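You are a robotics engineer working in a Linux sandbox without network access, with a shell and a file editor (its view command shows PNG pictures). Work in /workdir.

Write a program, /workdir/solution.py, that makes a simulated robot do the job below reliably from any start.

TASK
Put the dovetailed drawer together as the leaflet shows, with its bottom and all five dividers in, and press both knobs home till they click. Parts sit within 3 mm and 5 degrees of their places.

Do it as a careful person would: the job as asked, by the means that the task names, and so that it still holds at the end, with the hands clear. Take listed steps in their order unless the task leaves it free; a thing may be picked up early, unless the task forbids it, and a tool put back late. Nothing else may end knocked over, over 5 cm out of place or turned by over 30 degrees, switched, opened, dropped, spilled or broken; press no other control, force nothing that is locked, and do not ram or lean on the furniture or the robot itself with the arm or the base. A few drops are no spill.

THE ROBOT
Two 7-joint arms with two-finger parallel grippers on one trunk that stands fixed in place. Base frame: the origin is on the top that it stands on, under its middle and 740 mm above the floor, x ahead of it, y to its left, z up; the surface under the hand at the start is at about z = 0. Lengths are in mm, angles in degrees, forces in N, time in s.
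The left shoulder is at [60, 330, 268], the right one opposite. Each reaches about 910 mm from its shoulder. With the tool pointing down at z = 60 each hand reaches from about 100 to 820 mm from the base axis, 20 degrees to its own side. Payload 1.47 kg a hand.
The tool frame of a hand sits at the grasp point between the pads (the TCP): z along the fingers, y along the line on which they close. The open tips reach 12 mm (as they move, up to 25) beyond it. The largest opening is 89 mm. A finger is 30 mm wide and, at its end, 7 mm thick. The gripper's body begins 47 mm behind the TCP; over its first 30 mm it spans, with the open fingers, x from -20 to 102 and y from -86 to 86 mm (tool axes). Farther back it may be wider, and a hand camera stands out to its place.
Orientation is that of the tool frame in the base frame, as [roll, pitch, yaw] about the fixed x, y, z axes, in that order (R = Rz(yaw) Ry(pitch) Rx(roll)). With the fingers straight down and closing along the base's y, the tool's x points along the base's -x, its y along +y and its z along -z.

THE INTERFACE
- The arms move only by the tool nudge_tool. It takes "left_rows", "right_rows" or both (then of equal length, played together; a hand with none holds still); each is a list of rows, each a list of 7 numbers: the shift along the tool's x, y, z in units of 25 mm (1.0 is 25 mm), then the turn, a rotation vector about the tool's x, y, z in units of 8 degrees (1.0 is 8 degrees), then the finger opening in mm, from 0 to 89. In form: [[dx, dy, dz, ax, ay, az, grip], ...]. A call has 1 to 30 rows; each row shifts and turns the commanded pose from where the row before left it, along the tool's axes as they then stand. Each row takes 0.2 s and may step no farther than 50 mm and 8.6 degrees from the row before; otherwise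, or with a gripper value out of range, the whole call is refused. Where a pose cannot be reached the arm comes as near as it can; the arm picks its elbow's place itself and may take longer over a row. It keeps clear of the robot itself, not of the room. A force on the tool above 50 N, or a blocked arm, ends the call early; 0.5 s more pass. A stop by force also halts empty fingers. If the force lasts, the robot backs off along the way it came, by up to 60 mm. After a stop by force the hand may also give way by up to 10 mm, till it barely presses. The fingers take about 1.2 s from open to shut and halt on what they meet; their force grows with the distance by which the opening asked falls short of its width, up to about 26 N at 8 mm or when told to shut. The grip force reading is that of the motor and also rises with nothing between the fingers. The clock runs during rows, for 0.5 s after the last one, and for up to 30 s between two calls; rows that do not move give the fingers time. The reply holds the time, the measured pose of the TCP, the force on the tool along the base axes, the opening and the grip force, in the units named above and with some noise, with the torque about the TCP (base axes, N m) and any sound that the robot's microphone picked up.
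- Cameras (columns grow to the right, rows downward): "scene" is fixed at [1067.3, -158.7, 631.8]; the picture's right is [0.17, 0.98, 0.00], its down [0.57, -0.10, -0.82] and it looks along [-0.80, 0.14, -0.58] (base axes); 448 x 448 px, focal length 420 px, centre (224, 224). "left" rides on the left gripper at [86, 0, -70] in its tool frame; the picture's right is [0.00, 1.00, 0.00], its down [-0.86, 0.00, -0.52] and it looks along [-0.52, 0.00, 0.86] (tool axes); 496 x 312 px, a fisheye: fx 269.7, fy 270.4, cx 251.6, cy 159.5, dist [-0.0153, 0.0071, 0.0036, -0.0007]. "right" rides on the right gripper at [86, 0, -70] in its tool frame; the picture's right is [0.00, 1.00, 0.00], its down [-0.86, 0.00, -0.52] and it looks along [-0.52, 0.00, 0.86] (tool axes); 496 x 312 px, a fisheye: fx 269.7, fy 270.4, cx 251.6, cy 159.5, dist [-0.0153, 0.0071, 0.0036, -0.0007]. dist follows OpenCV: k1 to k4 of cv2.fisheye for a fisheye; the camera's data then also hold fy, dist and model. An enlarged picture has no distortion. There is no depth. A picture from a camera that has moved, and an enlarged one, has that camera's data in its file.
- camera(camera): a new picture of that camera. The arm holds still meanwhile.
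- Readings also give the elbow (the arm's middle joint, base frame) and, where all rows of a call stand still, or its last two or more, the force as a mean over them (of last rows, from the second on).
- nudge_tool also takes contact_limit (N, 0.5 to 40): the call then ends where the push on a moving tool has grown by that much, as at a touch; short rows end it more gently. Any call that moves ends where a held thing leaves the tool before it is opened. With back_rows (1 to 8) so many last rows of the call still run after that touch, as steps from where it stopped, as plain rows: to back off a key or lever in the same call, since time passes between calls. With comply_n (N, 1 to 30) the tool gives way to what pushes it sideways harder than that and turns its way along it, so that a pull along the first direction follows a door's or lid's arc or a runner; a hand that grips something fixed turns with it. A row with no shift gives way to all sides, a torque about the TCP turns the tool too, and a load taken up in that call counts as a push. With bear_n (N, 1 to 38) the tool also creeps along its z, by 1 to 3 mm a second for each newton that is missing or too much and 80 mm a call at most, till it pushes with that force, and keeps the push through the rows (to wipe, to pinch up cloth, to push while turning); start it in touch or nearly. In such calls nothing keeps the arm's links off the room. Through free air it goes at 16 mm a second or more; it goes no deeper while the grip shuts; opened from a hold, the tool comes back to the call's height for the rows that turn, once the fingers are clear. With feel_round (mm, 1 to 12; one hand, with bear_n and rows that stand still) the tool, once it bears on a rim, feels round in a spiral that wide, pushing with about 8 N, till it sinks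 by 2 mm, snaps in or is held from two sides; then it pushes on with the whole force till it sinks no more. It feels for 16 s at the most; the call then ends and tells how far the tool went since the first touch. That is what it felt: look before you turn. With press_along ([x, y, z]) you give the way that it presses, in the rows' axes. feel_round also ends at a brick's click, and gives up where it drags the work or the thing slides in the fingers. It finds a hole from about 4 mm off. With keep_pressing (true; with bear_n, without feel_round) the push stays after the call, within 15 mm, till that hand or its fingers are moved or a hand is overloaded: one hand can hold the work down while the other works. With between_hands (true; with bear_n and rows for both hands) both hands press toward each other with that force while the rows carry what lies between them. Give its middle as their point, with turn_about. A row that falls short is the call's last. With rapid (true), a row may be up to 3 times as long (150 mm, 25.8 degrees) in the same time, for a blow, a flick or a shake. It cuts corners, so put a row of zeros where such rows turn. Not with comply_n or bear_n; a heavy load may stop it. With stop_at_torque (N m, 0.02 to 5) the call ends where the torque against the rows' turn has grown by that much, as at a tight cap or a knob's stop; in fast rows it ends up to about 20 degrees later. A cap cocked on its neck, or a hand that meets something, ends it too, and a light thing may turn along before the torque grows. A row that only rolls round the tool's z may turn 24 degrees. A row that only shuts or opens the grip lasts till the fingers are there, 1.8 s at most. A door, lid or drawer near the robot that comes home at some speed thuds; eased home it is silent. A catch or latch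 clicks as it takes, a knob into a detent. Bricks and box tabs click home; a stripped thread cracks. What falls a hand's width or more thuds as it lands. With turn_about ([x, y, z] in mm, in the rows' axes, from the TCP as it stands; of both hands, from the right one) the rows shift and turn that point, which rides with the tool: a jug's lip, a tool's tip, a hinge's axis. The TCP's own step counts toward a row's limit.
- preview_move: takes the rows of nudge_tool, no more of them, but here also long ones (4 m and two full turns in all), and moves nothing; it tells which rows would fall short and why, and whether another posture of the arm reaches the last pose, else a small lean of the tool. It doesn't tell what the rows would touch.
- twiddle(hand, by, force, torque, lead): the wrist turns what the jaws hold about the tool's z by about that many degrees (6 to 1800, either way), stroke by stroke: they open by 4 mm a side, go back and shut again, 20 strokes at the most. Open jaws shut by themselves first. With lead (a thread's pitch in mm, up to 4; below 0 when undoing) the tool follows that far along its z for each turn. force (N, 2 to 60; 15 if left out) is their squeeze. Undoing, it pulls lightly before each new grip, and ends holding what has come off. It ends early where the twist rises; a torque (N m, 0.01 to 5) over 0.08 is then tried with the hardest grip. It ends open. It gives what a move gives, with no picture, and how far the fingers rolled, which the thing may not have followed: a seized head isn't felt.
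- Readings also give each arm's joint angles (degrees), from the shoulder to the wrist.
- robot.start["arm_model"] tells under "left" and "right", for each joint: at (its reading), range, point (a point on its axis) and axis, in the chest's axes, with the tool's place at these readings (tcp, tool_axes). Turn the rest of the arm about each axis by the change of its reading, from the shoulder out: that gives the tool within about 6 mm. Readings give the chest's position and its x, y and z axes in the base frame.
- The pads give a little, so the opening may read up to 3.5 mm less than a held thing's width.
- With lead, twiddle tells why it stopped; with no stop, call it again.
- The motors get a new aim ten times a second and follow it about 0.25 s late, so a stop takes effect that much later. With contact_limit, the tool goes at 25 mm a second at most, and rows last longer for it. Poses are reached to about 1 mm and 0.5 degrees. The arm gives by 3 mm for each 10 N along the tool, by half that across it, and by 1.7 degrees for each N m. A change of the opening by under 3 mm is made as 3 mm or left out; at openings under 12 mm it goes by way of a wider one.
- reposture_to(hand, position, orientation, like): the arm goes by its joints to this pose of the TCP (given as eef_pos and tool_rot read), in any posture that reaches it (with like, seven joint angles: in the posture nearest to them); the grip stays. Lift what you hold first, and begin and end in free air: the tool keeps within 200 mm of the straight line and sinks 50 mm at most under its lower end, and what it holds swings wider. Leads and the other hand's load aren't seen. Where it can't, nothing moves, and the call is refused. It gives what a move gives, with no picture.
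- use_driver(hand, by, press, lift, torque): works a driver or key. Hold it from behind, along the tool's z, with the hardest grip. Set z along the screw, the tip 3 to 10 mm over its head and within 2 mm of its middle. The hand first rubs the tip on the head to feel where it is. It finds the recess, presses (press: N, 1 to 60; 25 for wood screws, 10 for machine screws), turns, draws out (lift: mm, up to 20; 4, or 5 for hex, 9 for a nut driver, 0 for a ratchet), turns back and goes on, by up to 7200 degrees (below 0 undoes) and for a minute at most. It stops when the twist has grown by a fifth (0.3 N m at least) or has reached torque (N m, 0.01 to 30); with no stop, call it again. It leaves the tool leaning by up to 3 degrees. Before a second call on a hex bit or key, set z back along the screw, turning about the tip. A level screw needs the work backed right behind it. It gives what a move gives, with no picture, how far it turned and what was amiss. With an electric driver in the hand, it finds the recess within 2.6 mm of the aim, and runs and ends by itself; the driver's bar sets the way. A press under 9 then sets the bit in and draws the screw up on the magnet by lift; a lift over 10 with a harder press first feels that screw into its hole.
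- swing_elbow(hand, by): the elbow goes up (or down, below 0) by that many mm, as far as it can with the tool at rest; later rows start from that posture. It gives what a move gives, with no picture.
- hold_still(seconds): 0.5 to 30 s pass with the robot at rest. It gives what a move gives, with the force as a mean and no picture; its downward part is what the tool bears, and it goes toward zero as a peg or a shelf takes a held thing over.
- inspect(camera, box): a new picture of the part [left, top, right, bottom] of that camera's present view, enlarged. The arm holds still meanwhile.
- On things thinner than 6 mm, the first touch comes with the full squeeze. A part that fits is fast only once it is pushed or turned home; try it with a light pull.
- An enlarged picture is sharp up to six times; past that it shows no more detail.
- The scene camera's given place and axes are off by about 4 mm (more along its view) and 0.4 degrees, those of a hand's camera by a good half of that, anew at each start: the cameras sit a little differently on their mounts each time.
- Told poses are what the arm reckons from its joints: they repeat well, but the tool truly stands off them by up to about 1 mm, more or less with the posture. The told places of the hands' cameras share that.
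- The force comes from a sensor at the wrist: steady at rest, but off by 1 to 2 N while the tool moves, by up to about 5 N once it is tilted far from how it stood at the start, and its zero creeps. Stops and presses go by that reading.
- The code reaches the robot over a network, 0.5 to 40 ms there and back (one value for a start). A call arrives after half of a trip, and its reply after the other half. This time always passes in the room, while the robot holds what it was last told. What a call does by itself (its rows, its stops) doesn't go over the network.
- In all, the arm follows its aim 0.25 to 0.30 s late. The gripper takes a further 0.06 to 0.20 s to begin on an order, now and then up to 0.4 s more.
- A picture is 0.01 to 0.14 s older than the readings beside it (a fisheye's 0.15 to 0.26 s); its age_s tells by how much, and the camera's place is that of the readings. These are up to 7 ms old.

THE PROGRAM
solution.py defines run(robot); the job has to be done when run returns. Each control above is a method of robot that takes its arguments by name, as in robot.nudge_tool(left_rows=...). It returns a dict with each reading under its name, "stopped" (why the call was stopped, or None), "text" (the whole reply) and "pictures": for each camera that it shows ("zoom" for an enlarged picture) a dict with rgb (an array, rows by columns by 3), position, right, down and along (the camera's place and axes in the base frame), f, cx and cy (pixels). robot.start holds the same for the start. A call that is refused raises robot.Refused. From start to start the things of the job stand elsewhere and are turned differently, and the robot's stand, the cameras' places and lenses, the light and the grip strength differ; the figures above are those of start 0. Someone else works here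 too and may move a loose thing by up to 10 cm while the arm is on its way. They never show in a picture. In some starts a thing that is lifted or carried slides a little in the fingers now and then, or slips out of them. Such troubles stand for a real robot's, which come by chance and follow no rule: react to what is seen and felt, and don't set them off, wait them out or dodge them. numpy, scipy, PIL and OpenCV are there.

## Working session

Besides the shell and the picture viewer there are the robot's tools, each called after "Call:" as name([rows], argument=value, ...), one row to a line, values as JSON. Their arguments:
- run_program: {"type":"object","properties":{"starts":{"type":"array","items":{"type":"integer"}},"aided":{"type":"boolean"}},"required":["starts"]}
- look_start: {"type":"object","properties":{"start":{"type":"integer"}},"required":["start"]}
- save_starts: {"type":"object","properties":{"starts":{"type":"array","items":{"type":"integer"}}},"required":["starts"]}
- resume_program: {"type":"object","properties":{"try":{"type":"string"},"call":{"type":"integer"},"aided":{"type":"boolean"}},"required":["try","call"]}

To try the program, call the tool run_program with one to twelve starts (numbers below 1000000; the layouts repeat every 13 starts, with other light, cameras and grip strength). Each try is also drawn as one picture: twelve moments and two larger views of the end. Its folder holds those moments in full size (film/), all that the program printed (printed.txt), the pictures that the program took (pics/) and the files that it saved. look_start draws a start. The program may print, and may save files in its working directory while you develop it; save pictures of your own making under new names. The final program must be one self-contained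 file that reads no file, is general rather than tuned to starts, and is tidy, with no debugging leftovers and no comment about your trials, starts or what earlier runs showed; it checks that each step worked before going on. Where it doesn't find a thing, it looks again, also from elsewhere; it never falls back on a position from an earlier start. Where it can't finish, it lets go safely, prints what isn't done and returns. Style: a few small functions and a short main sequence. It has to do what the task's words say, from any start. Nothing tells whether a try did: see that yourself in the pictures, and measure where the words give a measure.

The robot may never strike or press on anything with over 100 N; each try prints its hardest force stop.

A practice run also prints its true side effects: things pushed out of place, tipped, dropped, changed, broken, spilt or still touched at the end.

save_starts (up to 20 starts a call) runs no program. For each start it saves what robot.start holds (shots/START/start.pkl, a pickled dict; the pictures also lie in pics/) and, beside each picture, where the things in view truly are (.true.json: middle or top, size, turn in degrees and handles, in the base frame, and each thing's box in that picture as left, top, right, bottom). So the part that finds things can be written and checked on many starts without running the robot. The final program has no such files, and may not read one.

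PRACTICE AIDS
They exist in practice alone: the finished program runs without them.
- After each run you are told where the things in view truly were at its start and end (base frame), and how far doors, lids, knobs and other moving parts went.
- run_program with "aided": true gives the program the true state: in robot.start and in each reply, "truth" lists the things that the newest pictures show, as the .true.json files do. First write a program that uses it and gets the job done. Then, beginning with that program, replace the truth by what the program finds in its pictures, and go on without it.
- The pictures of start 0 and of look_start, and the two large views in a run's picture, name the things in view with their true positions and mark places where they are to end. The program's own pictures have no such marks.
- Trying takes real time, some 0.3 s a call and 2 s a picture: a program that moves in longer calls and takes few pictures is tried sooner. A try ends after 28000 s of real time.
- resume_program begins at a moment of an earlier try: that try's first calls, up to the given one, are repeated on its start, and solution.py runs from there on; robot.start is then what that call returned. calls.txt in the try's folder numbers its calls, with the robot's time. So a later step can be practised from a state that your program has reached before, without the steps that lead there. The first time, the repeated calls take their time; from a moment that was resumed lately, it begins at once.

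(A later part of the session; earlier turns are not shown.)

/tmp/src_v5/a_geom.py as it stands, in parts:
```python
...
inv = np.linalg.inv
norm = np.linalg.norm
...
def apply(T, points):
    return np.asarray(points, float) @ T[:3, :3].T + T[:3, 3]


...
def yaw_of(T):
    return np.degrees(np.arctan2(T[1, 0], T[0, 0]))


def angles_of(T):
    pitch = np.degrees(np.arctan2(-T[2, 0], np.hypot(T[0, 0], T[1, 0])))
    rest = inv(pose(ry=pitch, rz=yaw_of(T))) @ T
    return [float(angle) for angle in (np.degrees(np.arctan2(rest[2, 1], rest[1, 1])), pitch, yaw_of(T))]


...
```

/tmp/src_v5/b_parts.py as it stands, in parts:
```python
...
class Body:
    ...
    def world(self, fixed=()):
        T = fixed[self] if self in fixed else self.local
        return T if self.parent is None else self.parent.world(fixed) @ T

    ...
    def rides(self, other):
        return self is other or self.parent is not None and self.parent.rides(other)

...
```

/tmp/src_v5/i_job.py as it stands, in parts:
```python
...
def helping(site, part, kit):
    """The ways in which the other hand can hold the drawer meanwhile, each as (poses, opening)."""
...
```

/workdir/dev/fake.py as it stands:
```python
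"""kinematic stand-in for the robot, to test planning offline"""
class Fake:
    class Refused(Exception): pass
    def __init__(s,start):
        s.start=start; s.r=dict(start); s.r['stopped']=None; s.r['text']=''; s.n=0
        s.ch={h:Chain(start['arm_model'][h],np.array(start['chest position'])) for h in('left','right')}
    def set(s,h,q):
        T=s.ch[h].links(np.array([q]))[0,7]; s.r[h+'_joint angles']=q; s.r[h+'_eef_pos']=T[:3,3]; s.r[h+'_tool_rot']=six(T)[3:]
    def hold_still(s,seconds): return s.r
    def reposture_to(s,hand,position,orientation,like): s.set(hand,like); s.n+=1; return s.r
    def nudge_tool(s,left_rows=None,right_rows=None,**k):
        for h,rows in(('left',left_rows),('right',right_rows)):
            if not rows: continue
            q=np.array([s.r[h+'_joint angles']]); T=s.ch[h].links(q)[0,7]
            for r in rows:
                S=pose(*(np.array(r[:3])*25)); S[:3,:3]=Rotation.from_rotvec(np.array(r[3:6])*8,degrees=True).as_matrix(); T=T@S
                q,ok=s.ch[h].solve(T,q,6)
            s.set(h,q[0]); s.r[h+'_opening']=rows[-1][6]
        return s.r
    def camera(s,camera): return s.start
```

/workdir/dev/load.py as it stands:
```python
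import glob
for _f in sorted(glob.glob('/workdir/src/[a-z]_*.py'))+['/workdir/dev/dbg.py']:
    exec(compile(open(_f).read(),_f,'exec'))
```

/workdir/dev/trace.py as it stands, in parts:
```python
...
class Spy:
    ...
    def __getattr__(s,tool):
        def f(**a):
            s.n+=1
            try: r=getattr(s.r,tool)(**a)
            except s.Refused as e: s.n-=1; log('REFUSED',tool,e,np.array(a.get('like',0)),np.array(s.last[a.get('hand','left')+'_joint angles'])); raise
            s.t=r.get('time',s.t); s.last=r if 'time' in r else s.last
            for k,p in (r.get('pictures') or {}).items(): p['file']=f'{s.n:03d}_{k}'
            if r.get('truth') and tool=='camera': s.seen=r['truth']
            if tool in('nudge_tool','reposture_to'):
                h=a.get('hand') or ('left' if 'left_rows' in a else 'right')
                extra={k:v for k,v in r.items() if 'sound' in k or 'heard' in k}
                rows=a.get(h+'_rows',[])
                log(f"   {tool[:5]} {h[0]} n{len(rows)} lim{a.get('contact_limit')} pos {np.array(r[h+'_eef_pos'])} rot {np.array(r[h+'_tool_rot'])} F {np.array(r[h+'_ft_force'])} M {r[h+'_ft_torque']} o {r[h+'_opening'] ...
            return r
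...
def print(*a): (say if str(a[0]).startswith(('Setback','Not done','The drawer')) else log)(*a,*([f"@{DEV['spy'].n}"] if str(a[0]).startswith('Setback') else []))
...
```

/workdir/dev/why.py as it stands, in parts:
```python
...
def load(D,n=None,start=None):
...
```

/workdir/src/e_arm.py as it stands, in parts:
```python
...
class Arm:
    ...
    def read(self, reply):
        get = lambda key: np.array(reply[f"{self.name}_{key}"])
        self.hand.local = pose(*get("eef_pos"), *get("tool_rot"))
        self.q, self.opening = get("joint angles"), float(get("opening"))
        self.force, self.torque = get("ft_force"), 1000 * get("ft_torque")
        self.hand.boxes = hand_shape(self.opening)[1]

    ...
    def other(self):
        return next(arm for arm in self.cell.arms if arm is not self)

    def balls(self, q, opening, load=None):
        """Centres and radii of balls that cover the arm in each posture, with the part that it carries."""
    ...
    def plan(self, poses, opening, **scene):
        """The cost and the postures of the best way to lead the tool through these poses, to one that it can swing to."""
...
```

View /workdir/runs/029_start55/film.png

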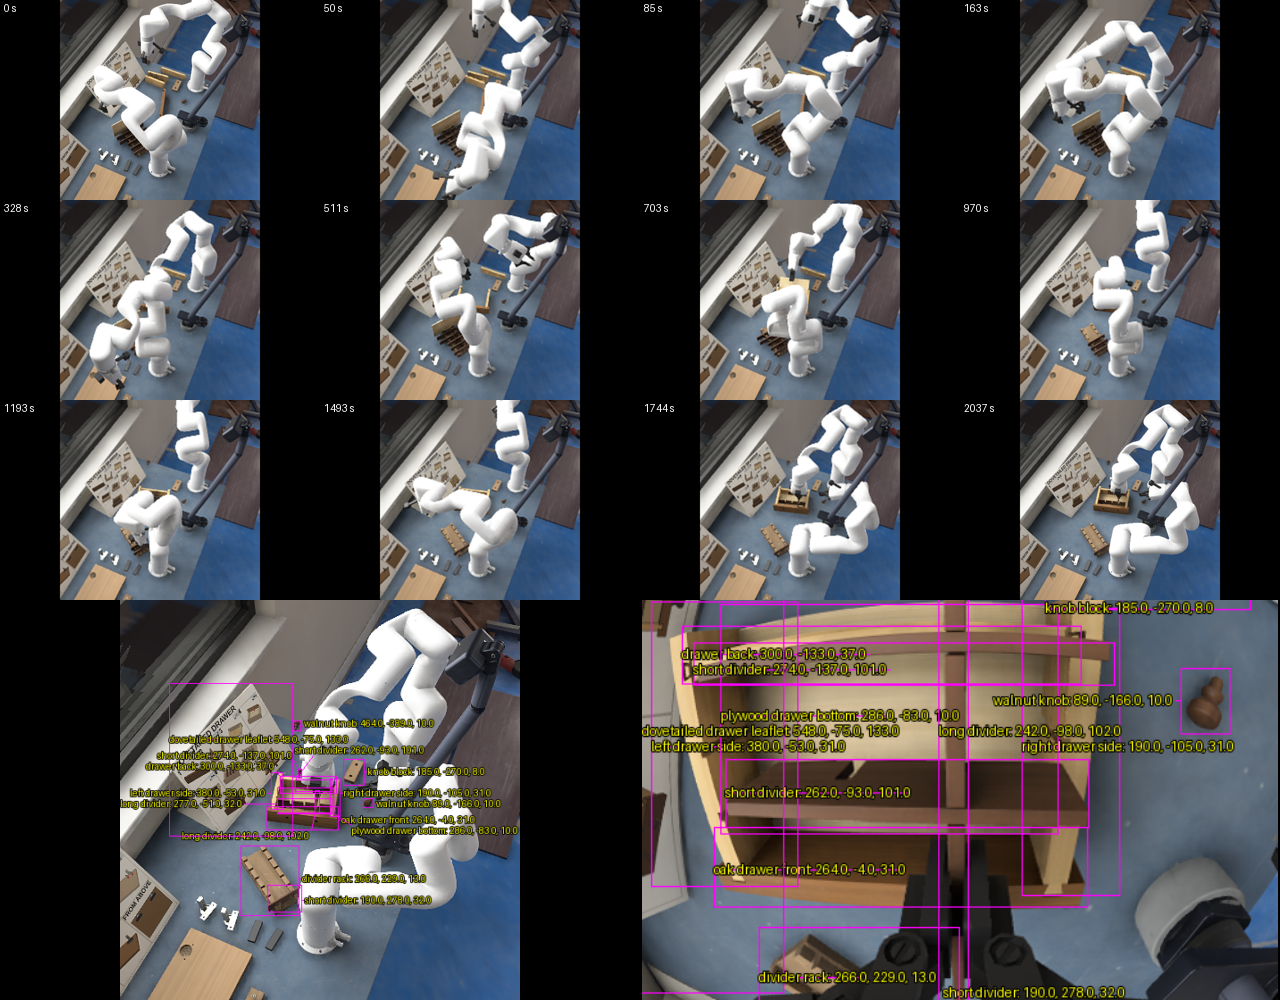

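```bash
cd /workdir; grep -E "passed its limit" runs/029_start53/log.txt | cut -c1-200; grep Setback runs/029_start53/printed.txt;  python3 dev/fl.py 029_start53 793 860 m | grep -v "n1 pos\|n2 pos" | cut -c1-150
```

```text
Setback: the long divider is not to be seen between the fingers. @1011
Setback: the long divider is not to be seen between the fingers. @1045
Setback: the long divider is not to be seen between the fingers. @1079
Setback: the long divider does not go in. @1467
793 nudge r n3 pos [306.2 -38.1 190.3] rot [179.4 0.1 -164.9] F [1.7 0.7 -0.3] o 16.8 ['stops so far: 1, the hardest at 50 N']
793 >> drop_in long divider
793 >> pick left long divider
795 repos r n0 pos [403.7 -184.2 246.1] rot [178.9 -2.3 105] F [1 1.2 -0.6] o 16.8 ['stops so far: 1, the hardest at 50 N']
796 repos r n0 pos [416.4 -348 297.9] rot [-178 -2.8 14.9] F [1.7 0.9 -0.2] o 16.8 ['stops so far: 1, the hardest at 50 N']
797 repos r n0 pos [357.5 -483.3 343] rot [-176.4 0.4 -73.8] F [1.5 0.6 -0.6] o 16.8 ['stops so far: 1, the hardest at 50 N']
798 repos r n0 pos [260.3 -567.4 378.3] rot [-179 2.4 -162.3] F [1.5 0.6 -0.5] o 16.8 ['stops so far: 1, the hardest at 50 N']
799 repos r n0 pos [159.4 -602.4 400.2] rot [179.8 -0.1 110] F [1.5 0.5 -0.4] o 16.8 ['stops so far: 1, the hardest at 50 N']
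800 repos l n0 pos [275.1 154.8 223.6] rot [163 9.8 21.5] F [-0.1 -0.5 -0.4] o 22.8 ['stops so far: 1, the hardest at 50 N']
801 repos l n0 pos [344.5 152.4 189.3] rot [-179.9 0 -61.3] F [-0.4 -0.4 -0.5] o 22.8 ['stops so far: 1, the hardest at 50 N']
805 F98/3v ld .88
806 nudge l n4 pos [350.5 148.3 94.5] rot [180 -0.1 -62.4] F [-0.3 -0.3 -0.7] o 22.8 ['stops so far: 1, the hardest at 50 N']
810 F99/3v ld .84
812 nudge l n10 lim5 pos [353 142.8 59.4] rot [179.9 0.2 -62.9] F [-0.1 0 -0.6] o 22.8 ['stops so far: 1, the hardest at 50 N']
815 nudge l n5 pos [352.5 142.9 84.5] rot [-180 0.2 -62.9] F [-0.3 -0.2 -1] o 4.8 ['stops so far: 1, the hardest at 50 N']
816 nudge l n4 pos [353.2 143 189] rot [179.9 0.2 -62.9] F [-0.1 -0.2 -0.7] o 4.8 ['stops so far: 1, the hardest at 50 N']
817 repos l n0 pos [350.7 35.3 196.6] rot [180 0.5 -113.7] F [0 -0.3 -0.8] o 4.8 ['stops so far: 1, the hardest at 50 N']
818 repos l n0 pos [311.1 -77.6 189.2] rot [179.9 0 -165.2] F [-0.4 -0.2 -0.8] o 4.8 ['stops so far: 1, the hardest at 50 N']
820 F100/1v fro .98[-0.2 -1.4 0.6]-0.3 ls .84[-0.7 0.6 0.6]-0.1 rs .91[-2 0.4 0.6]0.2 bac .75[0.9 1.6 0.6]-0.3 bot 1[-0.6 -0.6 -1.5]-0.3/180 ld .81 ld
821 nudge l n13 lim7 pos [315 -76.5 126.4] rot [179.9 0 -165] F [-0.2 -0.1 -0.7] o 4.8 ['stops so far: 1, the hardest at 50 N']
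823 repos r n0 pos [257.1 -595.7 336.4] rot [170.3 9 178.5] F [1.6 0.3 -0.9] o 0.0 ['stops so far: 1, the hardest at 50 N']
824 repos r n0 pos [352.1 -537.2 271] rot [-177.8 25.6 -114.4] F [1.3 -0.4 -1.4] o 0.0 ['stops so far: 1, the hardest at 50 N']
825 repos r n0 pos [390.4 -458.9 226.3] rot [-149.1 23.2 -44.7] F [1.4 -1.2 -2] o 0.0 ['stops so far: 1, the hardest at 50 N']
826 repos r n0 pos [406.5 -367 188.3] rot [-130.3 -6.9 8.5] F [0.9 -1.3 -2.5] o 0.0 ['stops so far: 1, the hardest at 50 N']
827 repos r n0 pos [397.9 -301.5 138.8] rot [-123.5 -44.5 34.7] F [0.6 -2.1 -2.6] o 0.0 ['stops so far: 1, the hardest at 50 N']
828 repos r n0 pos [372.4 -231 101.2] rot [-179.9 -83 104.5] F [0.4 -2.8 -2.7] o 0.0 ['stops so far: 1, the hardest at 50 N']
836 F115/6v fro .99[-0.9 -1.6 0.8]-0.3 ls .87[-0.9 1.5 0.8]0.0 rs .92[-2.1 1.3 0.8]0.2 bac .81[1.7 1.8 0.8]-0.3 bot .92[-1.3 -0.8 -1.6]-0.3/180 ld .86
848 F130/6v fro .96[-0.6 -1.7 0.9]-0.3 ls .90[-1 1.3 0.9]0.1 rs .93[-2.2 1.1 0.9]0.4 bac .77[1.4 1.9 0.9]-0.3 bot .90[-1 -0.9 -1.7]-0.3/180 ld .80 ld 
851 nudge l n3 pos [316.6 -76 114.3] rot [-179.9 4.4 -165.3] F [0 -0.2 -1] o 4.8 ['stops so far: 1, the hardest at 50 N']
```

```bash
cd /workdir; sed -i "s/'right_','chest'/'right_','stops so far','chest'/" dev/trace.py; n=$(grep -m1 "stops so far" runs/029_start53/log.txt | cut -d' ' -f1); python3 dev/fl.py 029_start53 $((n-14)) $((n+4)) m | sed "s/\['stops so.*//" | cut -c1-190; grep -E "^$n " runs/029_start53/log.txt | cut -c120-500
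```

```text
415 F40/5v fro .92[1 -0.3 0.4]-0.6/126 ls .71[1 -1.4 1.7]-0.5/35 rs .87[-0.8 -0.6 -0.6]-1.3/35 bot .82[-2.6 -0.3 2.4]-0.6/140
423 F41/6v fro .99[1.3 0.5 -0.7]-0.7/126 ls .85[0.7 -1.1 0.1]-0.2/35 rs .79[0.3 -1.6 -0.5]-1.1/35 bot .88[-0.5 0.2 2]-0.2/140
424 nudge r n17 lim7 pos [384.1 -226.5 192.6] rot [-125 -0.2 14.2] F [0.5 -1.4 -1.5] o 4.8 
01] o 4.8   ['stops so far: 1, the hardest at 50 N']
```

```bash
cd /workdir; python3 dev/fl.py 029_start53 385 414 m | cut -c1-150; sed -n '420,426p' runs/029_start53/calls.txt; grep -E "^42[34] " runs/029_start53/log.txt | cut -c1-260
```

```text
385 nudge r n1 pos [380.3 -111.8 299.9] rot [90.7 -0.4 -179.7] F [-0.8 -2.8 -3] o 23.1 
386 nudge r n1 pos [380.1 -106 299.9] rot [90.7 -0.3 -179.7] F [-0.7 -3 -3.2] o 23.1 
387 nudge r n11 lim5 pos [379.4 -76.3 299.1] rot [90.7 -0.3 -179.7] F [-0.5 -2.8 -3.1] o 23.1 
388 nudge r n1 pos [379.4 -76.4 299.3] rot [90.7 -0.3 -179.7] F [-0.4 -2.8 -3] o 23.1 
389 nudge r n1 pos [379.5 -76.3 299.5] rot [90.4 -0.2 -179.7] F [-0.5 -2.7 -2.3] o 5.3 
390 nudge l n1 pos [420.2 74.4 300.1] rot [89.9 0.1 -0.1] F [0.3 -0.5 1.8] o 16.8 
391 nudge l n4 pos [420.7 174.8 299.9] rot [90 0.2 0] F [0.1 -0.7 1.7] o 16.8 
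392 repos l n0 pos [410.2 349.5 342.3] rot [124.9 48.4 44.1] F [0.3 -0.3 0.8] o 16.8 
393 repos l n0 pos [318 509.7 363.6] rot [-163.9 32.5 160.2] F [0.1 0.3 0] o 16.8 
394 repos l n0 pos [159 602.3 400] rot [179.8 0.1 -109.8] F [-0.4 0 -0.3] o 16.8 
395 repos r n0 pos [370.3 -98.8 286.1] rot [114.5 58.1 -151.5] F [-0.2 -2 -2.3] o 4.8 
396 repos r n0 pos [369.1 -136.1 272.4] rot [-133.6 50.7 -24.3] F [0.4 -1.6 -1.8] o 4.8 
397 repos r n0 pos [376.6 -188.1 263.5] rot [-130 -0.1 15.1] F [0.6 -1.2 -1.1] o 4.8 
398 nudge l n1 pos [159.2 602.2 400] rot [179.8 0.1 -109.9] F [-0.3 0.3 -0.2] o 36.0 
399 repos l n0 pos [364.7 744.2 540.6] rot [122.9 -21.5 160.3] F [-1.8 1.2 0.1] o 36.0 
400 repos l n0 pos [672.9 218.9 447.2] rot [-145 -67.5 -45.7] F [-0.5 1.4 0.3] o 36.0 
401 repos l n0 pos [301.1 10.8 184.9] rot [179.9 0.1 -165.3] F [-0.3 0.1 -0.2] o 36.0 
403 F37/1v fro .97[-1.8 -1.9 0.2]-0.1 ls .93[-1.9 0.9 0.2]-0.4 rs .92[-2.5 1.3 0.2]0.1
404 nudge l n4 pos [303.2 13.7 86.6] rot [179.9 0.1 -165.1] F [-0.3 0.6 -0.2] o 36.0 
405 nudge l n10 lim5 pos [303.1 13.3 56.1] rot [179.9 0.1 -165.1] F [-0.3 0.3 -0.2] o 36.0 
406 nudge l n1 pos [303.1 13.3 56.4] rot [179.9 0 -165.1] F [-0.4 0.3 0] o 36.0 
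407 nudge l n1 pos [303.2 13.1 56.4] rot [180 0.1 -165.1] F [-0.1 -0.5 -0.2] o 18.0 
408 nudge l n21 pos [296.8 48.4 55.8] rot [-142.7 1.3 -165.1] F [0.3 -7.6 13.1] o 18.0 
420 638.2 s hold_still
421 638.2 s camera
422 638.3 s inspect
423 638.3 s inspect
424 643.7 s nudge_tool
425 644.7 s hold_still
426 644.8 s camera
423 638s FIT#41 6 views; drawer: moved [ 0.5  0.9 -1.2  0.2 -0.4  0.3]; witness: moved [-1.1 -1.3  1.   0.1  0.2 -0.3]; left side: moved [-0.  -0.  -0.4 -0.1  0.2  0. ]; right side: moved [ 0.   0.   0.  -0.2  0.  -0.1]; bottom: moved [-1.4  0.1  0.5 -0.5 -0.6
423 638s        front 0.99 err [ 1.3  0.5 -0.7] yaw -0.7 tilt 126
423 638s        left side 0.85 err [ 0.7 -1.1  0.1] yaw -0.2 tilt 35
423 638s        right side 0.79 err [ 0.3 -1.6 -0.5] yaw -1.1 tilt 35
423 638s        bottom 0.88 err [-0.5  0.2  2. ] yaw -0.2 tilt 140
424 644s    nudge r n17 lim7 pos [ 384.1 -226.5  192.6] rot [-125.    -0.2   14.2] F [ 0.5 -1.4 -1.5] M [0.21, 0.08, 0.01] o 4.8   ['stops so far: 1, the hardest at 50 N']
```

```bash
cd /workdir; grep -h -E "nudge . n(1[6-9]|2[0-2]) limNone" runs/029*/log.txt | sed -E 's/ +/ /g; s/\[.stops so.*//' | cut -c1-150; python3 dev/fl.py 029_start53 424 500 m | grep -v " n2 pos" | sed "s/\['stops so.*//" | cut -c1-150 | head -20
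```

```text
404 623s nudge r n21 limNone pos [ 307.3 -148.9 48.8] rot [-140.2 0.1 14.8] F [-0.3 2.7 -1.1] M [-0.35, -0.03, 0.01] o 17.9 
510 720s nudge l n16 limNone pos [263.7 100.7 193.3] rot [127. -1.3 15.4] F [-0.3 2.1 1.3] M [0.09, -0.08, 0.09] o 4.9 
587 829s nudge r n21 limNone pos [ 304.7 -116.1 56.8] rot [178.7 0. 11.5] F [-1. -1. 0.2] M [0.14, -0.21, -0.08] o 17.9 
614 877s nudge r n21 limNone pos [ 315.9 -153.9 50.5] rot [-140.4 0.1 11.4] F [-0.4 2.5 -1. ] M [-0.35, -0.04, -0.03] o 17.9 
884 1126s nudge r n21 limNone pos [ 308.6 -118.6 58.4] rot [-179.9 0.5 11.5] F [ 0.3 -0.3 0.2] M [-0.07, 0.34, -0.04] o 17.9 
384 567s nudge l n21 limNone pos [409.4 266.8 48.9] rot [140.2 -0.1 -14.9] F [ 0.3 -0.3 0. ] M [0.02, 0.06, 0.05] o 18.0 
470 658s nudge l n21 limNone pos [400.6 231.8 55.8] rot [-179.8 -0.1 -14.7] F [-0.1 1.6 -1.5] M [-0.12, -0.04, 0.01] o 18.0 
533 730s nudge l n16 limNone pos [386.5 96.5 112.9] rot [179.5 0.8 -14.6] F [-0.1 0.5 2.6] M [-0.02, 0.32, 0.01] o 12.0 
853 1082s nudge l n16 limNone pos [385.6 164.1 79.4] rot [-179.7 0. -104.9] F [1. 0.3 2.3] M [-0.14, -0.01, 0.03] o 4.8 
967 1211s nudge l n16 limNone pos [429.6 152.5 79.1] rot [ 179.6 0.2 -104. ] F [1.2 0.1 2.1] M [-0.15, 0.02, 0.03] o 4.8 
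1079 1342s nudge l n16 limNone pos [342.4 176. 78.2] rot [-179.7 -0.2 -104.4] F [0.7 0.1 2.1] M [-0.08, -0.07, 0.01] o 4.8 
567 942s nudge r n21 limNone pos [ 352.1 -188.6 48.7] rot [-140.3 -0.2 14.5] F [-0.6 -0.3 -0.1] M [-0.07, -0.11, -0.05] o 18.0 
655 1035s nudge r n21 limNone pos [ 345. -154.2 55.9] rot [179.8 -0.3 14.3] F [-0.5 -0.3 -1.8] M [0.02, -0.09, -0.04] o 18.0 
388 592s nudge l n21 limNone pos [382.5 72. 48.4] rot [140.1 -0.1 -0.1] F [ 0.1 -0.2 0.4] M [0.07, 0.12, -0.02] o 18.0 
473 681s nudge l n21 limNone pos [382.7 36.5 55.8] rot [-179.7 -0.2 0.3] F [-0.3 1.1 0.7] M [-0.03, -0.17, 0.09] o 18.0 
398 610s nudge l n21 limNone pos [278. 52.6 48.3] rot [140. -0.1 -0.3] F [-0.8 0.1 0.3] M [0.09, -0.13, 0.02] o 17.9 
487 703s nudge l n21 limNone pos [278. 17.1 55.7] rot [180. 0. 0.] F [-0.4 0.6 -0.8] M [0.08, 0.0, -0.01] o 17.9 
900 1127s nudge r n16 limNone pos [281.7 -51.8 73.6] rot [-179.6 -0.1 -90.2] F [0.1 0.2 0. ] M [-0.02, 0.02, 0.0] o 4.8 
1003 1234s nudge r n16 limNone pos [327.3 -50.8 59.7] rot [179.9 0.2 90.3] F [ 0.3 -0.2 -0.2] M [0.05, 0.08, 0.01] o 4.8 
408 616s nudge r n21 limNone pos [ 290.7 -128.9 49.2] rot [-140.2 -0.1 -15.4] F [-0.2 0.4 -0.1] M [-0.1, -0.05, 0.05] o 18.0 
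530 745s nudge r n21 limNone pos [300.3 -94.9 56.7] rot [179.7 0. -15.4] F [-0.2 -0.9 1.1] M [-0.14, -0.16, -0.12] o 18.0 
408 630s nudge l n21 limNone pos [296.8 48.4 55.8] rot [-142.7 1.3 -165.1] F [ 0.3 -7.6 13.1] M [1.26, 0.37, 0.06] o 18.0 
621 833s nudge l n21 limNone pos [306.8 13.6 60.6] rot [ 177.7 1. -165.1] F [-0.5 2.1 -0.1] M [-0.42, -0.05, 0.02] o 18.0 
1011 1283s nudge l n16 limNone pos [320.1 -72.8 137.8] rot [-179.7 1.7 -165.8] F [-0.8 0. -1.3] M [0.01, -0.13, 0.01] o 4.8 
397 606s nudge r n21 limNone pos [ 291.6 -128.1 48.7] rot [-140. -0.1 -14.8] F [-1. 0.6 1. ] M [-0.05, -0.03, 0.06] o 18.0 
533 736s nudge r n21 limNone pos [301.7 -92.3 56.2] rot [179.8 -0.3 -14.8] F [-0.1 -0.5 -0.2] M [0.0, 0.07, 0.01] o 18.0 
885 1088s nudge l n16 limNone pos [317.5 -28.7 78.4] rot [-179.9 -0.2 75.5] F [-0.5 0.3 2.5] M [-0.1, 0.04, -0.02] o 4.9 
403 603s nudge l n21 limNone pos [252. 29.5 48.1] rot [-140.1 -0.1 -165.3] F [-1.3 -0.8 0.6] M [0.12, 0.11, 0.03] o 17.9 
553 747s nudge l n21 limNone pos [261.8 -5.8 55. ] rot [ 180. 0.1 -165.3] F [-0.1 0. -1.4] M [0.0, -0.03, 0.01] o 17.9 
910 1162s nudge l n16 limNone pos [281.4 -70.8 72.4] rot [179.9 -0.3 -74.9] F [ 0.1 -0.3 0.2] M [0.05, -0.03, 0.01] o 4.8 
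1008 1284s nudge l n16 limNone pos [325.1 -58.9 73.7] rot [179.8 -0.2 -74.6] F [0. 0.1 0.6] M [-0.01, -0.03, 0.01] o 4.8 
465 699s nudge r n21 limNone pos [ 251.4 -110.3 48.3] rot [-140. 0. -14.9] F [0.1 0.9 0.8] M [-0.2, 0.08, 0.01] o 18.0 
667 886s nudge r n21 limNone pos [260.8 -77.4 55.4] rot [179.2 -0.4 -15.6] F [-0.8 -0.8 1.1] M [-0.11, -0.11, -0.09] o 18.0 
745 976s nudge r n16 limNone pos [277.6 57.5 65.5] rot [179. 0.1 164.5] F [-0.9 0.1 -0.2] M [-0.13, -0.08, -0.01] o 12.1 
1048 1286s nudge l n16 limNone pos [279.5 -11.7 78.2] rot [-179.5 0.3 -105.4] F [0.3 0.5 2.6] M [0.06, 0.0, -0.01] o 4.8 
1206 1434s nudge l n16 limNone pos [237.3 1.3 73.7] rot [-179.9 0.1 75. ] F [-0.3 -0.5 -0.7] M [0.02, 0.03, 0.0] o 4.8 
424 nudge r n17 lim7 pos [384.1 -226.5 192.6] rot [-125 -0.2 14.2] F [0.5 -1.4 -1.5] o 4.8 
432 F42/6v fro 1[1.4 0.9 -0.4]-0.8/126 ls .88[0.9 -1.2 -0.5]-0.1/35 rs .78[-0.1 -1.4 1.2]-0.0/35 bot .90[1.2 0 2.1]0.5/145
433 nudge r n1 pos [381.4 -216.8 186.3] rot [-125.1 -0.2 13.2] F [0.5 -1.5 -1.5] o 4.8 
434 nudge r n1 pos [381.5 -216.8 186.9] rot [-125.1 -0.2 13.2] F [0.4 -1.5 -1.5] o 4.8 
435 nudge r n1 pos [381.5 -216.9 186.8] rot [-125.1 -0.2 13.2] F [0.5 -1.5 -1.7] o 4.8 
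436 nudge r n1 pos [381.5 -216.9 186.8] rot [-125.1 -0.2 13.2] F [0.5 -1.5 -1.5] o 4.8 
444 F43/6v fro .99[1.5 0.5 -0.6]-0.7/126 ls .90[0.3 -1.3 -0.8]-0.1/35 rs .77[-0.5 -1.4 0.9]-0.0/35 bot .94[0.4 0 1.9]0.3/145
445 nudge r n1 pos [381.3 -216.7 186.4] rot [-124.8 0 13.3] F [0.3 -1.2 -1.4] o 4.8 
446 nudge r n1 pos [381.5 -216.7 186.4] rot [-124.8 0 13.2] F [0.4 -1.3 -1.5] o 4.8 
447 nudge r n1 pos [380.7 -217.3 186.1] rot [-124.8 0 13.2] F [0.5 -1.5 -1.3] o 4.8 
448 nudge r n3 pos [380.8 -217.4 186.2] rot [-124.8 0 13.2] F [0.5 -1.7 -1.4] o 4.8 
483 nudge r n4 pos [391.9 -220.7 191.1] rot [-124.9 1.3 15.7] F [0.3 -1.2 -1.4] o 4.8 
491 F46/6v fro 1[1.2 0 -0.1]-0.7/126 ls .89[-0.9 -1.5 -0.1]-0.9/35 rs .68[-0.4 -1.5 0.3]-0.4/35 bot .89[-0.4 -0.2 1.4]0.0/145
493 nudge r n1 pos [381.3 -220.4 179.2] rot [-124 1 12.1] F [0.4 -1.1 -1.5] o 4.8 
494 nudge r n1 pos [381.3 -220.4 179.2] rot [-124 1 12.1] F [0.4 -1.2 -1.4] o 4.8 
495 nudge r n1 pos [380.5 -221.3 178.9] rot [-124 1 12.1] F [0.3 -0.9 -1.5] o 4.8 
```

```bash
cd /workdir; ls runs/029_start53/*.pkl | tr '\n' ' '; cat > /tmp/a.py <<'E'
exec(open('/workdir/dev/why.py').read())
n=int(sys.argv[1]); c,k=load('/workdir/runs/029_start53',n); site=k.drawer.world(); a=c.arms[0]
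print('rack in site',apply(inv(site),k.rack.world()[:3,3]),yaw_of(inv(site)@k.rack.world()))
bodies=[b for b in c.bodies if b not in(k.bottom,k.front)]
for poses,o in helping(site,k.bottom,k):
    cost,path=a.plan(poses,o,bodies=bodies,other_q=a.other.home); print(cost,poses[0][:3,3],angles_of(poses[0]))
    C,R=a.balls(path[:1],18)
    for b in bodies:
        if b.rides(a.hand) or b is a.other.hand: continue
        loc=apply(inv(b.world()),C[0]); lo,hi=b.boxes[0]; out=np.maximum(lo-loc,loc-hi); d=norm(np.maximum(out,0),axis=1)+np.minimum(out.max(1),0)-R
        d[:6]=999
        if d.min()<25: print('  ',b.name,d.min().round(),np.argmin(d)-len(a.tubes),C[0,np.argmin(d)])
E
python3 /tmp/a.py $(grep -m1 ">> slide_in_bottom" runs/029_start53/log.txt | cut -d' ' -f1); ls runs/029_start53/pics | grep -E "^4[0-3][0-9]_.*png" | tr '\n' ' '
```

```text
runs/029_start53/fits.pkl runs/029_start53/ground_1230.pkl runs/029_start53/ground_158.pkl runs/029_start53/start.pkl runs/029_start53/state_1023.pkl runs/029_start53/state_1057.pkl runs/029_start53/state_1230.pkl runs/029_start53/state_158.pkl runs/029_start53/state_190.pkl runs/029_start53/state_271.pkl runs/029_start53/state_342.pkl runs/029_start53/state_625.pkl runs/029_start53/state_696.pkl runs/029_start53/state_793.pkl runs/029_start53/views.pkl rack in site [ -56. -147.    1.] 103.80360483825109
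5.033950229327061 [292.  48.  48.] [139.9942365869761, 2.3108203839323418e-05, 15.056820264296379]
   rack 11.0 15 [274. 114.  49.]
   short divider 22.0 17 [282. 116.  69.]
   short divider -6.0 15 [274. 114.  49.]
   short divider 2.0 13 [284.  77.  51.]
   table 21.0 10 [302.  47.  24.]
4.761779455584817 [292.  48.  48.] [-139.9942365869761, -2.310820382406331e-05, -164.9431797357036]
   rack 11.0 31 [274. 114.  49.]
   short divider 22.0 32 [282. 116.  69.]
   short divider -6.0 31 [274. 114.  49.]
   short divider 2.0 29 [284.  77.  51.]
   table 21.0 20 [302.  47.  24.]
412_right.png 413_zoom.png 414_zoom.png 417_right.png 418_zoom.png 419_zoom.png 422_right.png 423_zoom.png 424_zoom.png 
```

```bash
cd /workdir; cat > dev/co.py <<'E'
"""co.py run...: each lead-in in one line; with -v from to: the steps"""
import sys,re,numpy as np
np.set_printoptions(precision=1,suppress=True,linewidth=200)
if sys.argv[1]=='-v':
    for l in open(f'/workdir/runs/{sys.argv[2]}/log.txt'):
        m=re.match(r'(\d+) \d+s CORNER \[(.*?)\] \[(.*?)\]',l)
        if m and int(sys.argv[3])<=int(m[1])<=int(sys.argv[4]): print(m[1],*m[2].split(),'|',*m[3].split())
    sys.exit()
for run in sys.argv[1:]:
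    out=[]; cur=None
    for l in open(f'/workdir/runs/{run}/log.txt'):
        m=re.match(r'(\d+) \d+s (.*)',l)
        if not m: continue
        n,t=int(m[1]),m[2]
        if t.startswith(('>> drop_in','>> slide_in')): name=t.split(' ',2)[2][:4]; out.append('|')
        if t.startswith('CORNER'):
            s=np.array(re.findall(r'\[(.*?)\]',t)[0].split(),float)
            if cur is None or n>cur[2]+1: cur=[name,n,n,s]; out.append(cur)
            cur[2],cur[3]=n,s
        if t.startswith('LEFT') and cur: out.append('L'+t.split('[')[1].split()[0]); 
    print(run,' '.join(o if isinstance(o,str) else f'{o[0]}@{o[1]}+{o[2]-o[1]+1}({o[3][0]:.1f},{o[3][1]:.1f},{o[3][4]:.1f})' for o in out))
E
python3 dev/co.py $(cd runs; ls -d 029*)
```

```text
029_start45 | | | bott@446+57(-0.5,-4.0,-8.1) L148.2 bott@553+24(-1.1,-0.5,0.0) | bott@667+32(-2.1,-0.5,0.3) bott@740+30(-2.1,-0.5,0.3) bott@810+31(-2.4,-0.5,0.3) | |
029_start46 | | | |
029_start47 | | | bott@425+23(-0.4,0.1,-0.4) L1.4 | L49.1 L-0.9 | long@617+23(-0.5,-0.7,-1.0) L-0.8 | long@718+23(-0.2,-0.8,-1.0) L-1. | shor@821+23(-0.4,-0.4,-1.0) L19.6 L0.3 | shor@935+23(-0.4,-0.3,-0.7) L19.2 L-0.1 | shor@1047+23(-0.6,-0.7,-1.3) L19.2 L0.1 L2.7
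029_start48 | | | | bott@609+23(-0.5,0.1,-0.4) L-0.9 | |
029_start49 | | | bott@427+23(-0.5,-0.8,-1.0) L0.3 | | |
029_start50 | | | bott@438+27(-0.5,1.6,1.8) L2.6 | L-1. | long@613+33(-2.1,-0.5,0.3) long@666+23(-0.2,-0.6,-1.1) L-0.1 | long@767+24(-0.5,-0.7,-0.2) L0. | shor@868+23(-0.5,-0.7,-1.1) L19. L-0.5 | shor@971+23(-0.5,-0.5,-0.9) L20.2 L0.4 | shor@1077+23(-0.5,-0.4,-0.8) L0.2 L2.4 L2.1
029_start51 | | | | bott@447+25(-0.6,-0.3,-0.2) L-0.9 | |
029_start52 | | | | | |
029_start53 | | | bott@449+34(-2.1,-0.5,0.3) bott@507+33(-2.1,-0.5,0.3) bott@564+24(-0.6,-0.2,-0.2) L0.2 | L0.7 | long@748+25(-0.6,0.8,0.2) L-0.4 | long@852+30(1.4,0.8,0.8) long@904+31(2.4,0.8,0.8) long@959+43(-0.8,-1.7,-2.1) | | | long@1285+38(-2.1,-0.5,0.3) long@1344+36(-2.1,-0.5,0.3) long@1406+36(-2.4,-0.5,0.3)
029_start54 | | | bott@433+29(1.4,0.8,0.8) bott@487+24(-0.4,-0.2,-0.0) L1.7 | L-0.8 | long@660+24(-0.6,-0.2,-0.3) L0.4 | long@759+26(-0.6,0.8,1.0) L-0.9 | shor@853+23(-0.4,-0.3,-0.7) L18.3 L-0.9 | shor@959+24(-0.7,-0.4,-0.6) L0.2 | shor@1057+24(-0.6,-0.4,-0.3) L-0.1 L10.8 L1.8 L1.6
029_start55 | | | bott@442+29(1.4,0.8,0.8) bott@496+24(-0.6,-0.9,-0.2) L-1.3 | L0.2 | long@676+23(-0.7,-0.5,-1.1) L0.1 | long@783+23(-0.5,-0.4,-0.8) L-0.1 | shor@882+23(-0.4,-0.3,-0.9) L19.3 L0.5 | shor@980+23(-0.6,-0.7,-1.2) L21. L0.9 | | shor@1176+24(1.4,0.8,0.8) shor@1216+25(2.4,0.8,0.8) shor@1257+23(0.6,0.8,0.8) | shor@1347+25(1.4,0.8,0.8) shor@1396+26(2.4,0.8,0.8) shor@1447+25(0.6,0.8,0.8) | shor@1546+27(1.4,0.8,0.8) shor@1595+27(2.4,0.8,0.8) shor@1647+27(0.6,0.8,0.8)
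029_start56 | | | bott@502+28(1.4,0.8,0.8) bott@552+36(-2.1,0.1,0.9) bott@611+23(-0.8,-0.7,-1.2) L2.1 | L4. L-0.4 | long@822+24(-0.6,-0.7,-0.6) L-0.4 | long@924+23(-0.4,-0.8,-1.2) L-0.7 | shor@1016+23(-0.5,-0.5,-1.0) L18.7 L0.5 | shor@1121+31(1.4,0.8,0.8) shor@1174+23(-0.5,-0.4,-0.9) L19. L-1.6 | shor@1276+23(-0.5,-0.7,-1.2) L-1.7 L2.8 L2.4
```

```bash
cd /workdir; python3 dev/co.py -v 029_start54 433 462 | awk 'NR%2==1' | tr '\n' ';'; echo; python3 dev/fl.py 029_start54 415 490 | cut -c1-170; echo; python3 dev/co.py -v 029_start50 613 646 | awk 'NR>8' | tr '\n' ';'; echo;  python3 dev/co.py -v 029_start53 449 483 | awk 'NR>8' | tr '\n' ';'
```

```text
433 1.4 -0.5 -1. 1.4 -0.5 0. | 0. -0.2 0.1 0. -0.2 -0.1;435 1.4 -0.5 -3. 1.4 -0.5 0. | -0.1 -0. -0.4 -0.1 -0.1 0.1;437 1.4 -0.5 -5. 1.4 -0.5 0. | 0. -0.2 -0.1 0. -0.4 -0.1;439 1.4 -0.5 -7. 1.4 -0.5 0. | 0.1 0.4 1.7 0.1 0.3 -0.3;441 1.4 0.7 -7. 1.4 0.7 0. | 0.2 -0.1 2.3 0.2 0.1 -0.8;443 1.4 1.9 -7. 1.4 1.9 0. | 0. -0.2 1.1 0. 0.1 -0.2;445 1.4 3.1 -7. 1.4 3.1 0. | 0.2 -0.4 1.7 0.2 0. -0.5;447 1.4 -4. -1. 1.4 -4. 0. | -0.1 -0.1 -0.3 -0.1 -0.2 0.3;449 1.4 -4. -3. 1.4 -4. 0. | 0. -0.2 0.1 0. -0.3 -0.1;451 1.4 -4. -5. 1.4 -4. 0. | -0.1 -0.1 -0.3 -0.1 -0.3 0.3;453 1.4 -4. -7. 1.4 -4. 0. | 0.1 0.2 1.4 0.1 0.1 -0.3;455 1.4 -2.8 -7. 1.4 -2.8 0. | 0.2 0. 1.7 0.2 0.3 -0.4;457 1.4 -1.6 -7. 1.4 -1.6 0. | 0.2 -0.4 1.8 0.2 0.3 -0.7;459 1.4 -0.4 -7. 1.4 -0.4 0. | -0. -0.4 0.9 -0. 0.1 -0.;461 1.4 0.8 -1. 1.4 0.8 0. | -0.1 -0.2 -0.2 -0.1 -0.3 0.4;
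420 F28/6v fro 1[-0.1 -1.3 -0.1]0.2/130 ls .90[-1.2 0.4 0.1]0.3/38 rs .82[-0.3 0.2 1]0.7/38 bot .89[-1.1 0.7 0]1.3/39
430 F29/6v fro .99[-0.1 -1.1 0.2]0.2/130 ls .91[-1.1 0.4 0.2]0.3/38 rs .85[-0.3 0.1 1.2]0.6/38 bot .91[-1.4 0.9 -0.1]1.5/39
470 F30/6v fro 1[-0.1 -1.5 0.2]-0.7/129 ls .91[-1.4 -0.7 1]-0.5/38 rs .87[-0.5 -0.2 1.5]0.5/38 bot .91[-0.5 0.1 0.6]0.1/39
481 F31/6v fro 1[0 -1.2 0.3]-0.5/129 ls .90[-1.5 -0.5 0.9]-0.2/38 rs .90[0 0.1 1.4]0.8/38 bot .92[-0.8 0.8 -0.3]0.7/38

621 1.4 -0.5 -9. 1.4 -0.5 0. | -0.1 -0. -0.1 -0.1 -0.2 0.3;622 1.4 -0.5 -10. 1.4 -0.5 0. | -0.1 0. -0.3 -0.1 -0.2 0.2;623 1.4 -0.5 -10. 1.4 -1. -1. | -0.2 -0.1 -0.4 -0.2 -0.2 0.6;624 0.9 -0.5 -10. 0.9 -1. -2. | -0.3 0.4 -0.4 -0.3 -0.1 0.6;625 0.4 -0.5 -10. 0.4 -1. -3. | -0.3 0.3 -0.8 -0.3 -0.2 0.8;626 -0.1 -0.5 -10. -0.1 -1. -4. | -0.3 -0.1 -0.7 -0.3 -0.1 1.;627 -0.6 -0.5 -10. -0.6 -0.4 -4. | -0.3 -0.1 -0.7 -0.3 0.1 1.1;628 -1.1 -0.5 -10. -1.1 0.2 -4. | 0.3 0.2 -0.4 0.3 -0.1 1.1;629 -1.6 -0.5 -10. -1.6 0.8 -4. | 0.6 -0.2 -0.3 0.6 -0.3 1.;630 -1.6 -0.5 -10. -1.6 1.4 -4. | 0.4 -0.2 -0.4 0.4 -0.5 1.2;631 -2.1 -0.5 -10. -2.1 2. -4. | 0.4 -0.4 -0.3 0.4 -1. 1.1;632 -2.1 -0.5 -10. -2.1 2.6 -4. | 0.2 -0.3 -0.4 0.2 -0.9 1.5;633 -2.1 -0.5 -10. -2.1 3.2 -1. | -0.1 -0.2 -0.9 -0.1 -0.1 0.7;634 -2.1 -0.5 -10. -2.1 -4.5 -1. | 0.2 0.5 -0.3 0.2 0.1 0.3;635 -2.1 -0.5 -10. -2.1 -4.5 -2. | 0.2 0.2 -0.8 0.2 -0.1 0.4;636 -2.1 -0.5 -10. -2.1 -4.5 -3. | 0.3 0.1 0.2 0.3 -0.3 0.6;637 -2.1 -0.5 -10. -2.1 -4.5 -4. | 0. 0.3 0.2 0. 0.3 2.7;638 -2.1 -0.5 -10. -2.1 -3.9 -4. | 0. 0.3 0.1 0. 0.1 2.6;639 -2.1 -0.5 -10. -2.1 -3.3 -4. | -0.4 0.2 -0.5 -0.4 -1.1 3.5;640 -2.1 -0.5 -10. -2.1 -2.7 -4. | -0.3 0.1 -0.5 -0.3 -0.9 3.4;641 -2.1 -0.5 -10. -2.1 -2.1 -4. | 0.3 -0.3 -0.3 0.3 -1.1 3.;642 -2.1 -0.5 -10. -2.1 -1.5 -4. | -0.5 0.1 -0.6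 -0.5 -0.7 2.8;643 -2.1 -0.5 -10. -2.1 -0.9 -4. | -0.4 -0. -0.4 -0.4 -0.4 2.6;644 -2.1 -0.5 -10. -2.1 -0.3 -4. | 0.2 0.2 -0.4 0.2 -1. 3.6;645 -2.1 -0.5 -10. -2.1 0.3 -1. | 0.3 0.2 -0.6 0.3 -0.1 0.6;
457 1.4 -0.5 -9. 1.4 -0.5 0. | 0. -0.1 0. 0. -0.1 -0.2;458 1.4 -0.5 -10. 1.4 -0.5 0. | -0. -0.1 -0.4 -0. -0.1 0.;459 1.4 -0.5 -10. 1.4 -1. -1. | -0. -0.2 -0.3 -0. -0.2 -0.1;460 0.9 -0.5 -10. 0.9 -1. -2. | -0. -0.2 -0.3 -0. -0.2 0.1;461 0.4 -0.5 -10. 0.4 -1. -3. | -0.1 -0.1 -0.5 -0.1 -0.1 0.3;462 -0.1 -0.5 -10. -0.1 -1. -4. | -0.1 0.5 -0.4 -0.1 0.4 1.2;463 -0.6 -0.5 -10. -0.6 -0.4 -4. | -0.1 0.5 -0.4 -0.1 -0. 1.;464 -1.1 -0.5 -10. -1.1 0.2 -4. | 0.1 0.6 -0.2 0.1 -0. 0.8;465 -1.6 -0.5 -10. -1.6 0.2 -5. | 0.1 0.7 -0.7 0.1 -0.2 1.7;466 -2.1 -0.5 -10. -2.1 0.8 -5. | 0. 0.6 -0.5 0. -0.2 1.7;467 -2.1 -0.5 -10. -2.1 1.4 -5. | 0.2 0.8 -0.3 0.2 -0.4 1.6;468 -2.1 -0.5 -10. -2.1 2. -5. | 0.1 0.7 -0.5 0.1 -0.3 1.7;469 -2.1 -0.5 -10. -2.1 2.6 -5. | 0.1 0.7 -0.4 0.1 -0.3 1.6;470 -2.1 -0.5 -10. -2.1 3.2 -1. | 0. 0. -0.3 0. -0.4 -0.2;471 -2.1 -0.5 -10. -2.1 -4.5 -1. | 0.1 0.3 0.3 0.1 -0.2 -0.4;472 -2.1 -0.5 -10. -2.1 -4.5 -2. | 0.1 0.3 0.3 0.1 -0.3 -0.4;473 -2.1 -0.5 -10. -2.1 -4.5 -3. | -0. 0.3 -0.2 -0. -0.2 0.1;474 -2.1 -0.5 -10. -2.1 -4.5 -4. | -0.1 0.6 -0.8 -0.1 0. 1.4;475 -2.1 -0.5 -10. -2.1 -3.9 -4. | -0.1 1.1 -0.3 -0.1 -0. 1.6;476 -2.1 -0.5 -10. -2.1 -3.3 -4. | -0.2 0.8 -0.8 -0.2 -0.1 1.4;477 -2.1 -0.5 -10. -2.1 -2.7 -4. | -0.1 0.8 -0.9 -0.1 -0.3 1.2;478 -2.1 -0.5 -10. -2.1 -2.1 -4. | -0.1 0.8 -0.9 -0.1 -0.3 1.2;479 -2.1 -0.5 -10. -2.1 -1.5 -4. | -0. 0.8 -0.6 -0. -0.3 0.9;480 -2.1 -0.5 -10. -2.1 -0.9 -4. | -0. 0.9 -0.5 -0. -0.2 0.9;481 -2.1 -0.5 -10. -2.1 -0.3 -4. | 0.1 1.1 -0.4 0.1 -0.4 1.;482 -2.1 -0.5 -10. -2.1 0.3 -1. | -0. 0.3 -0.6 -0. -0.3 0.1;
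```

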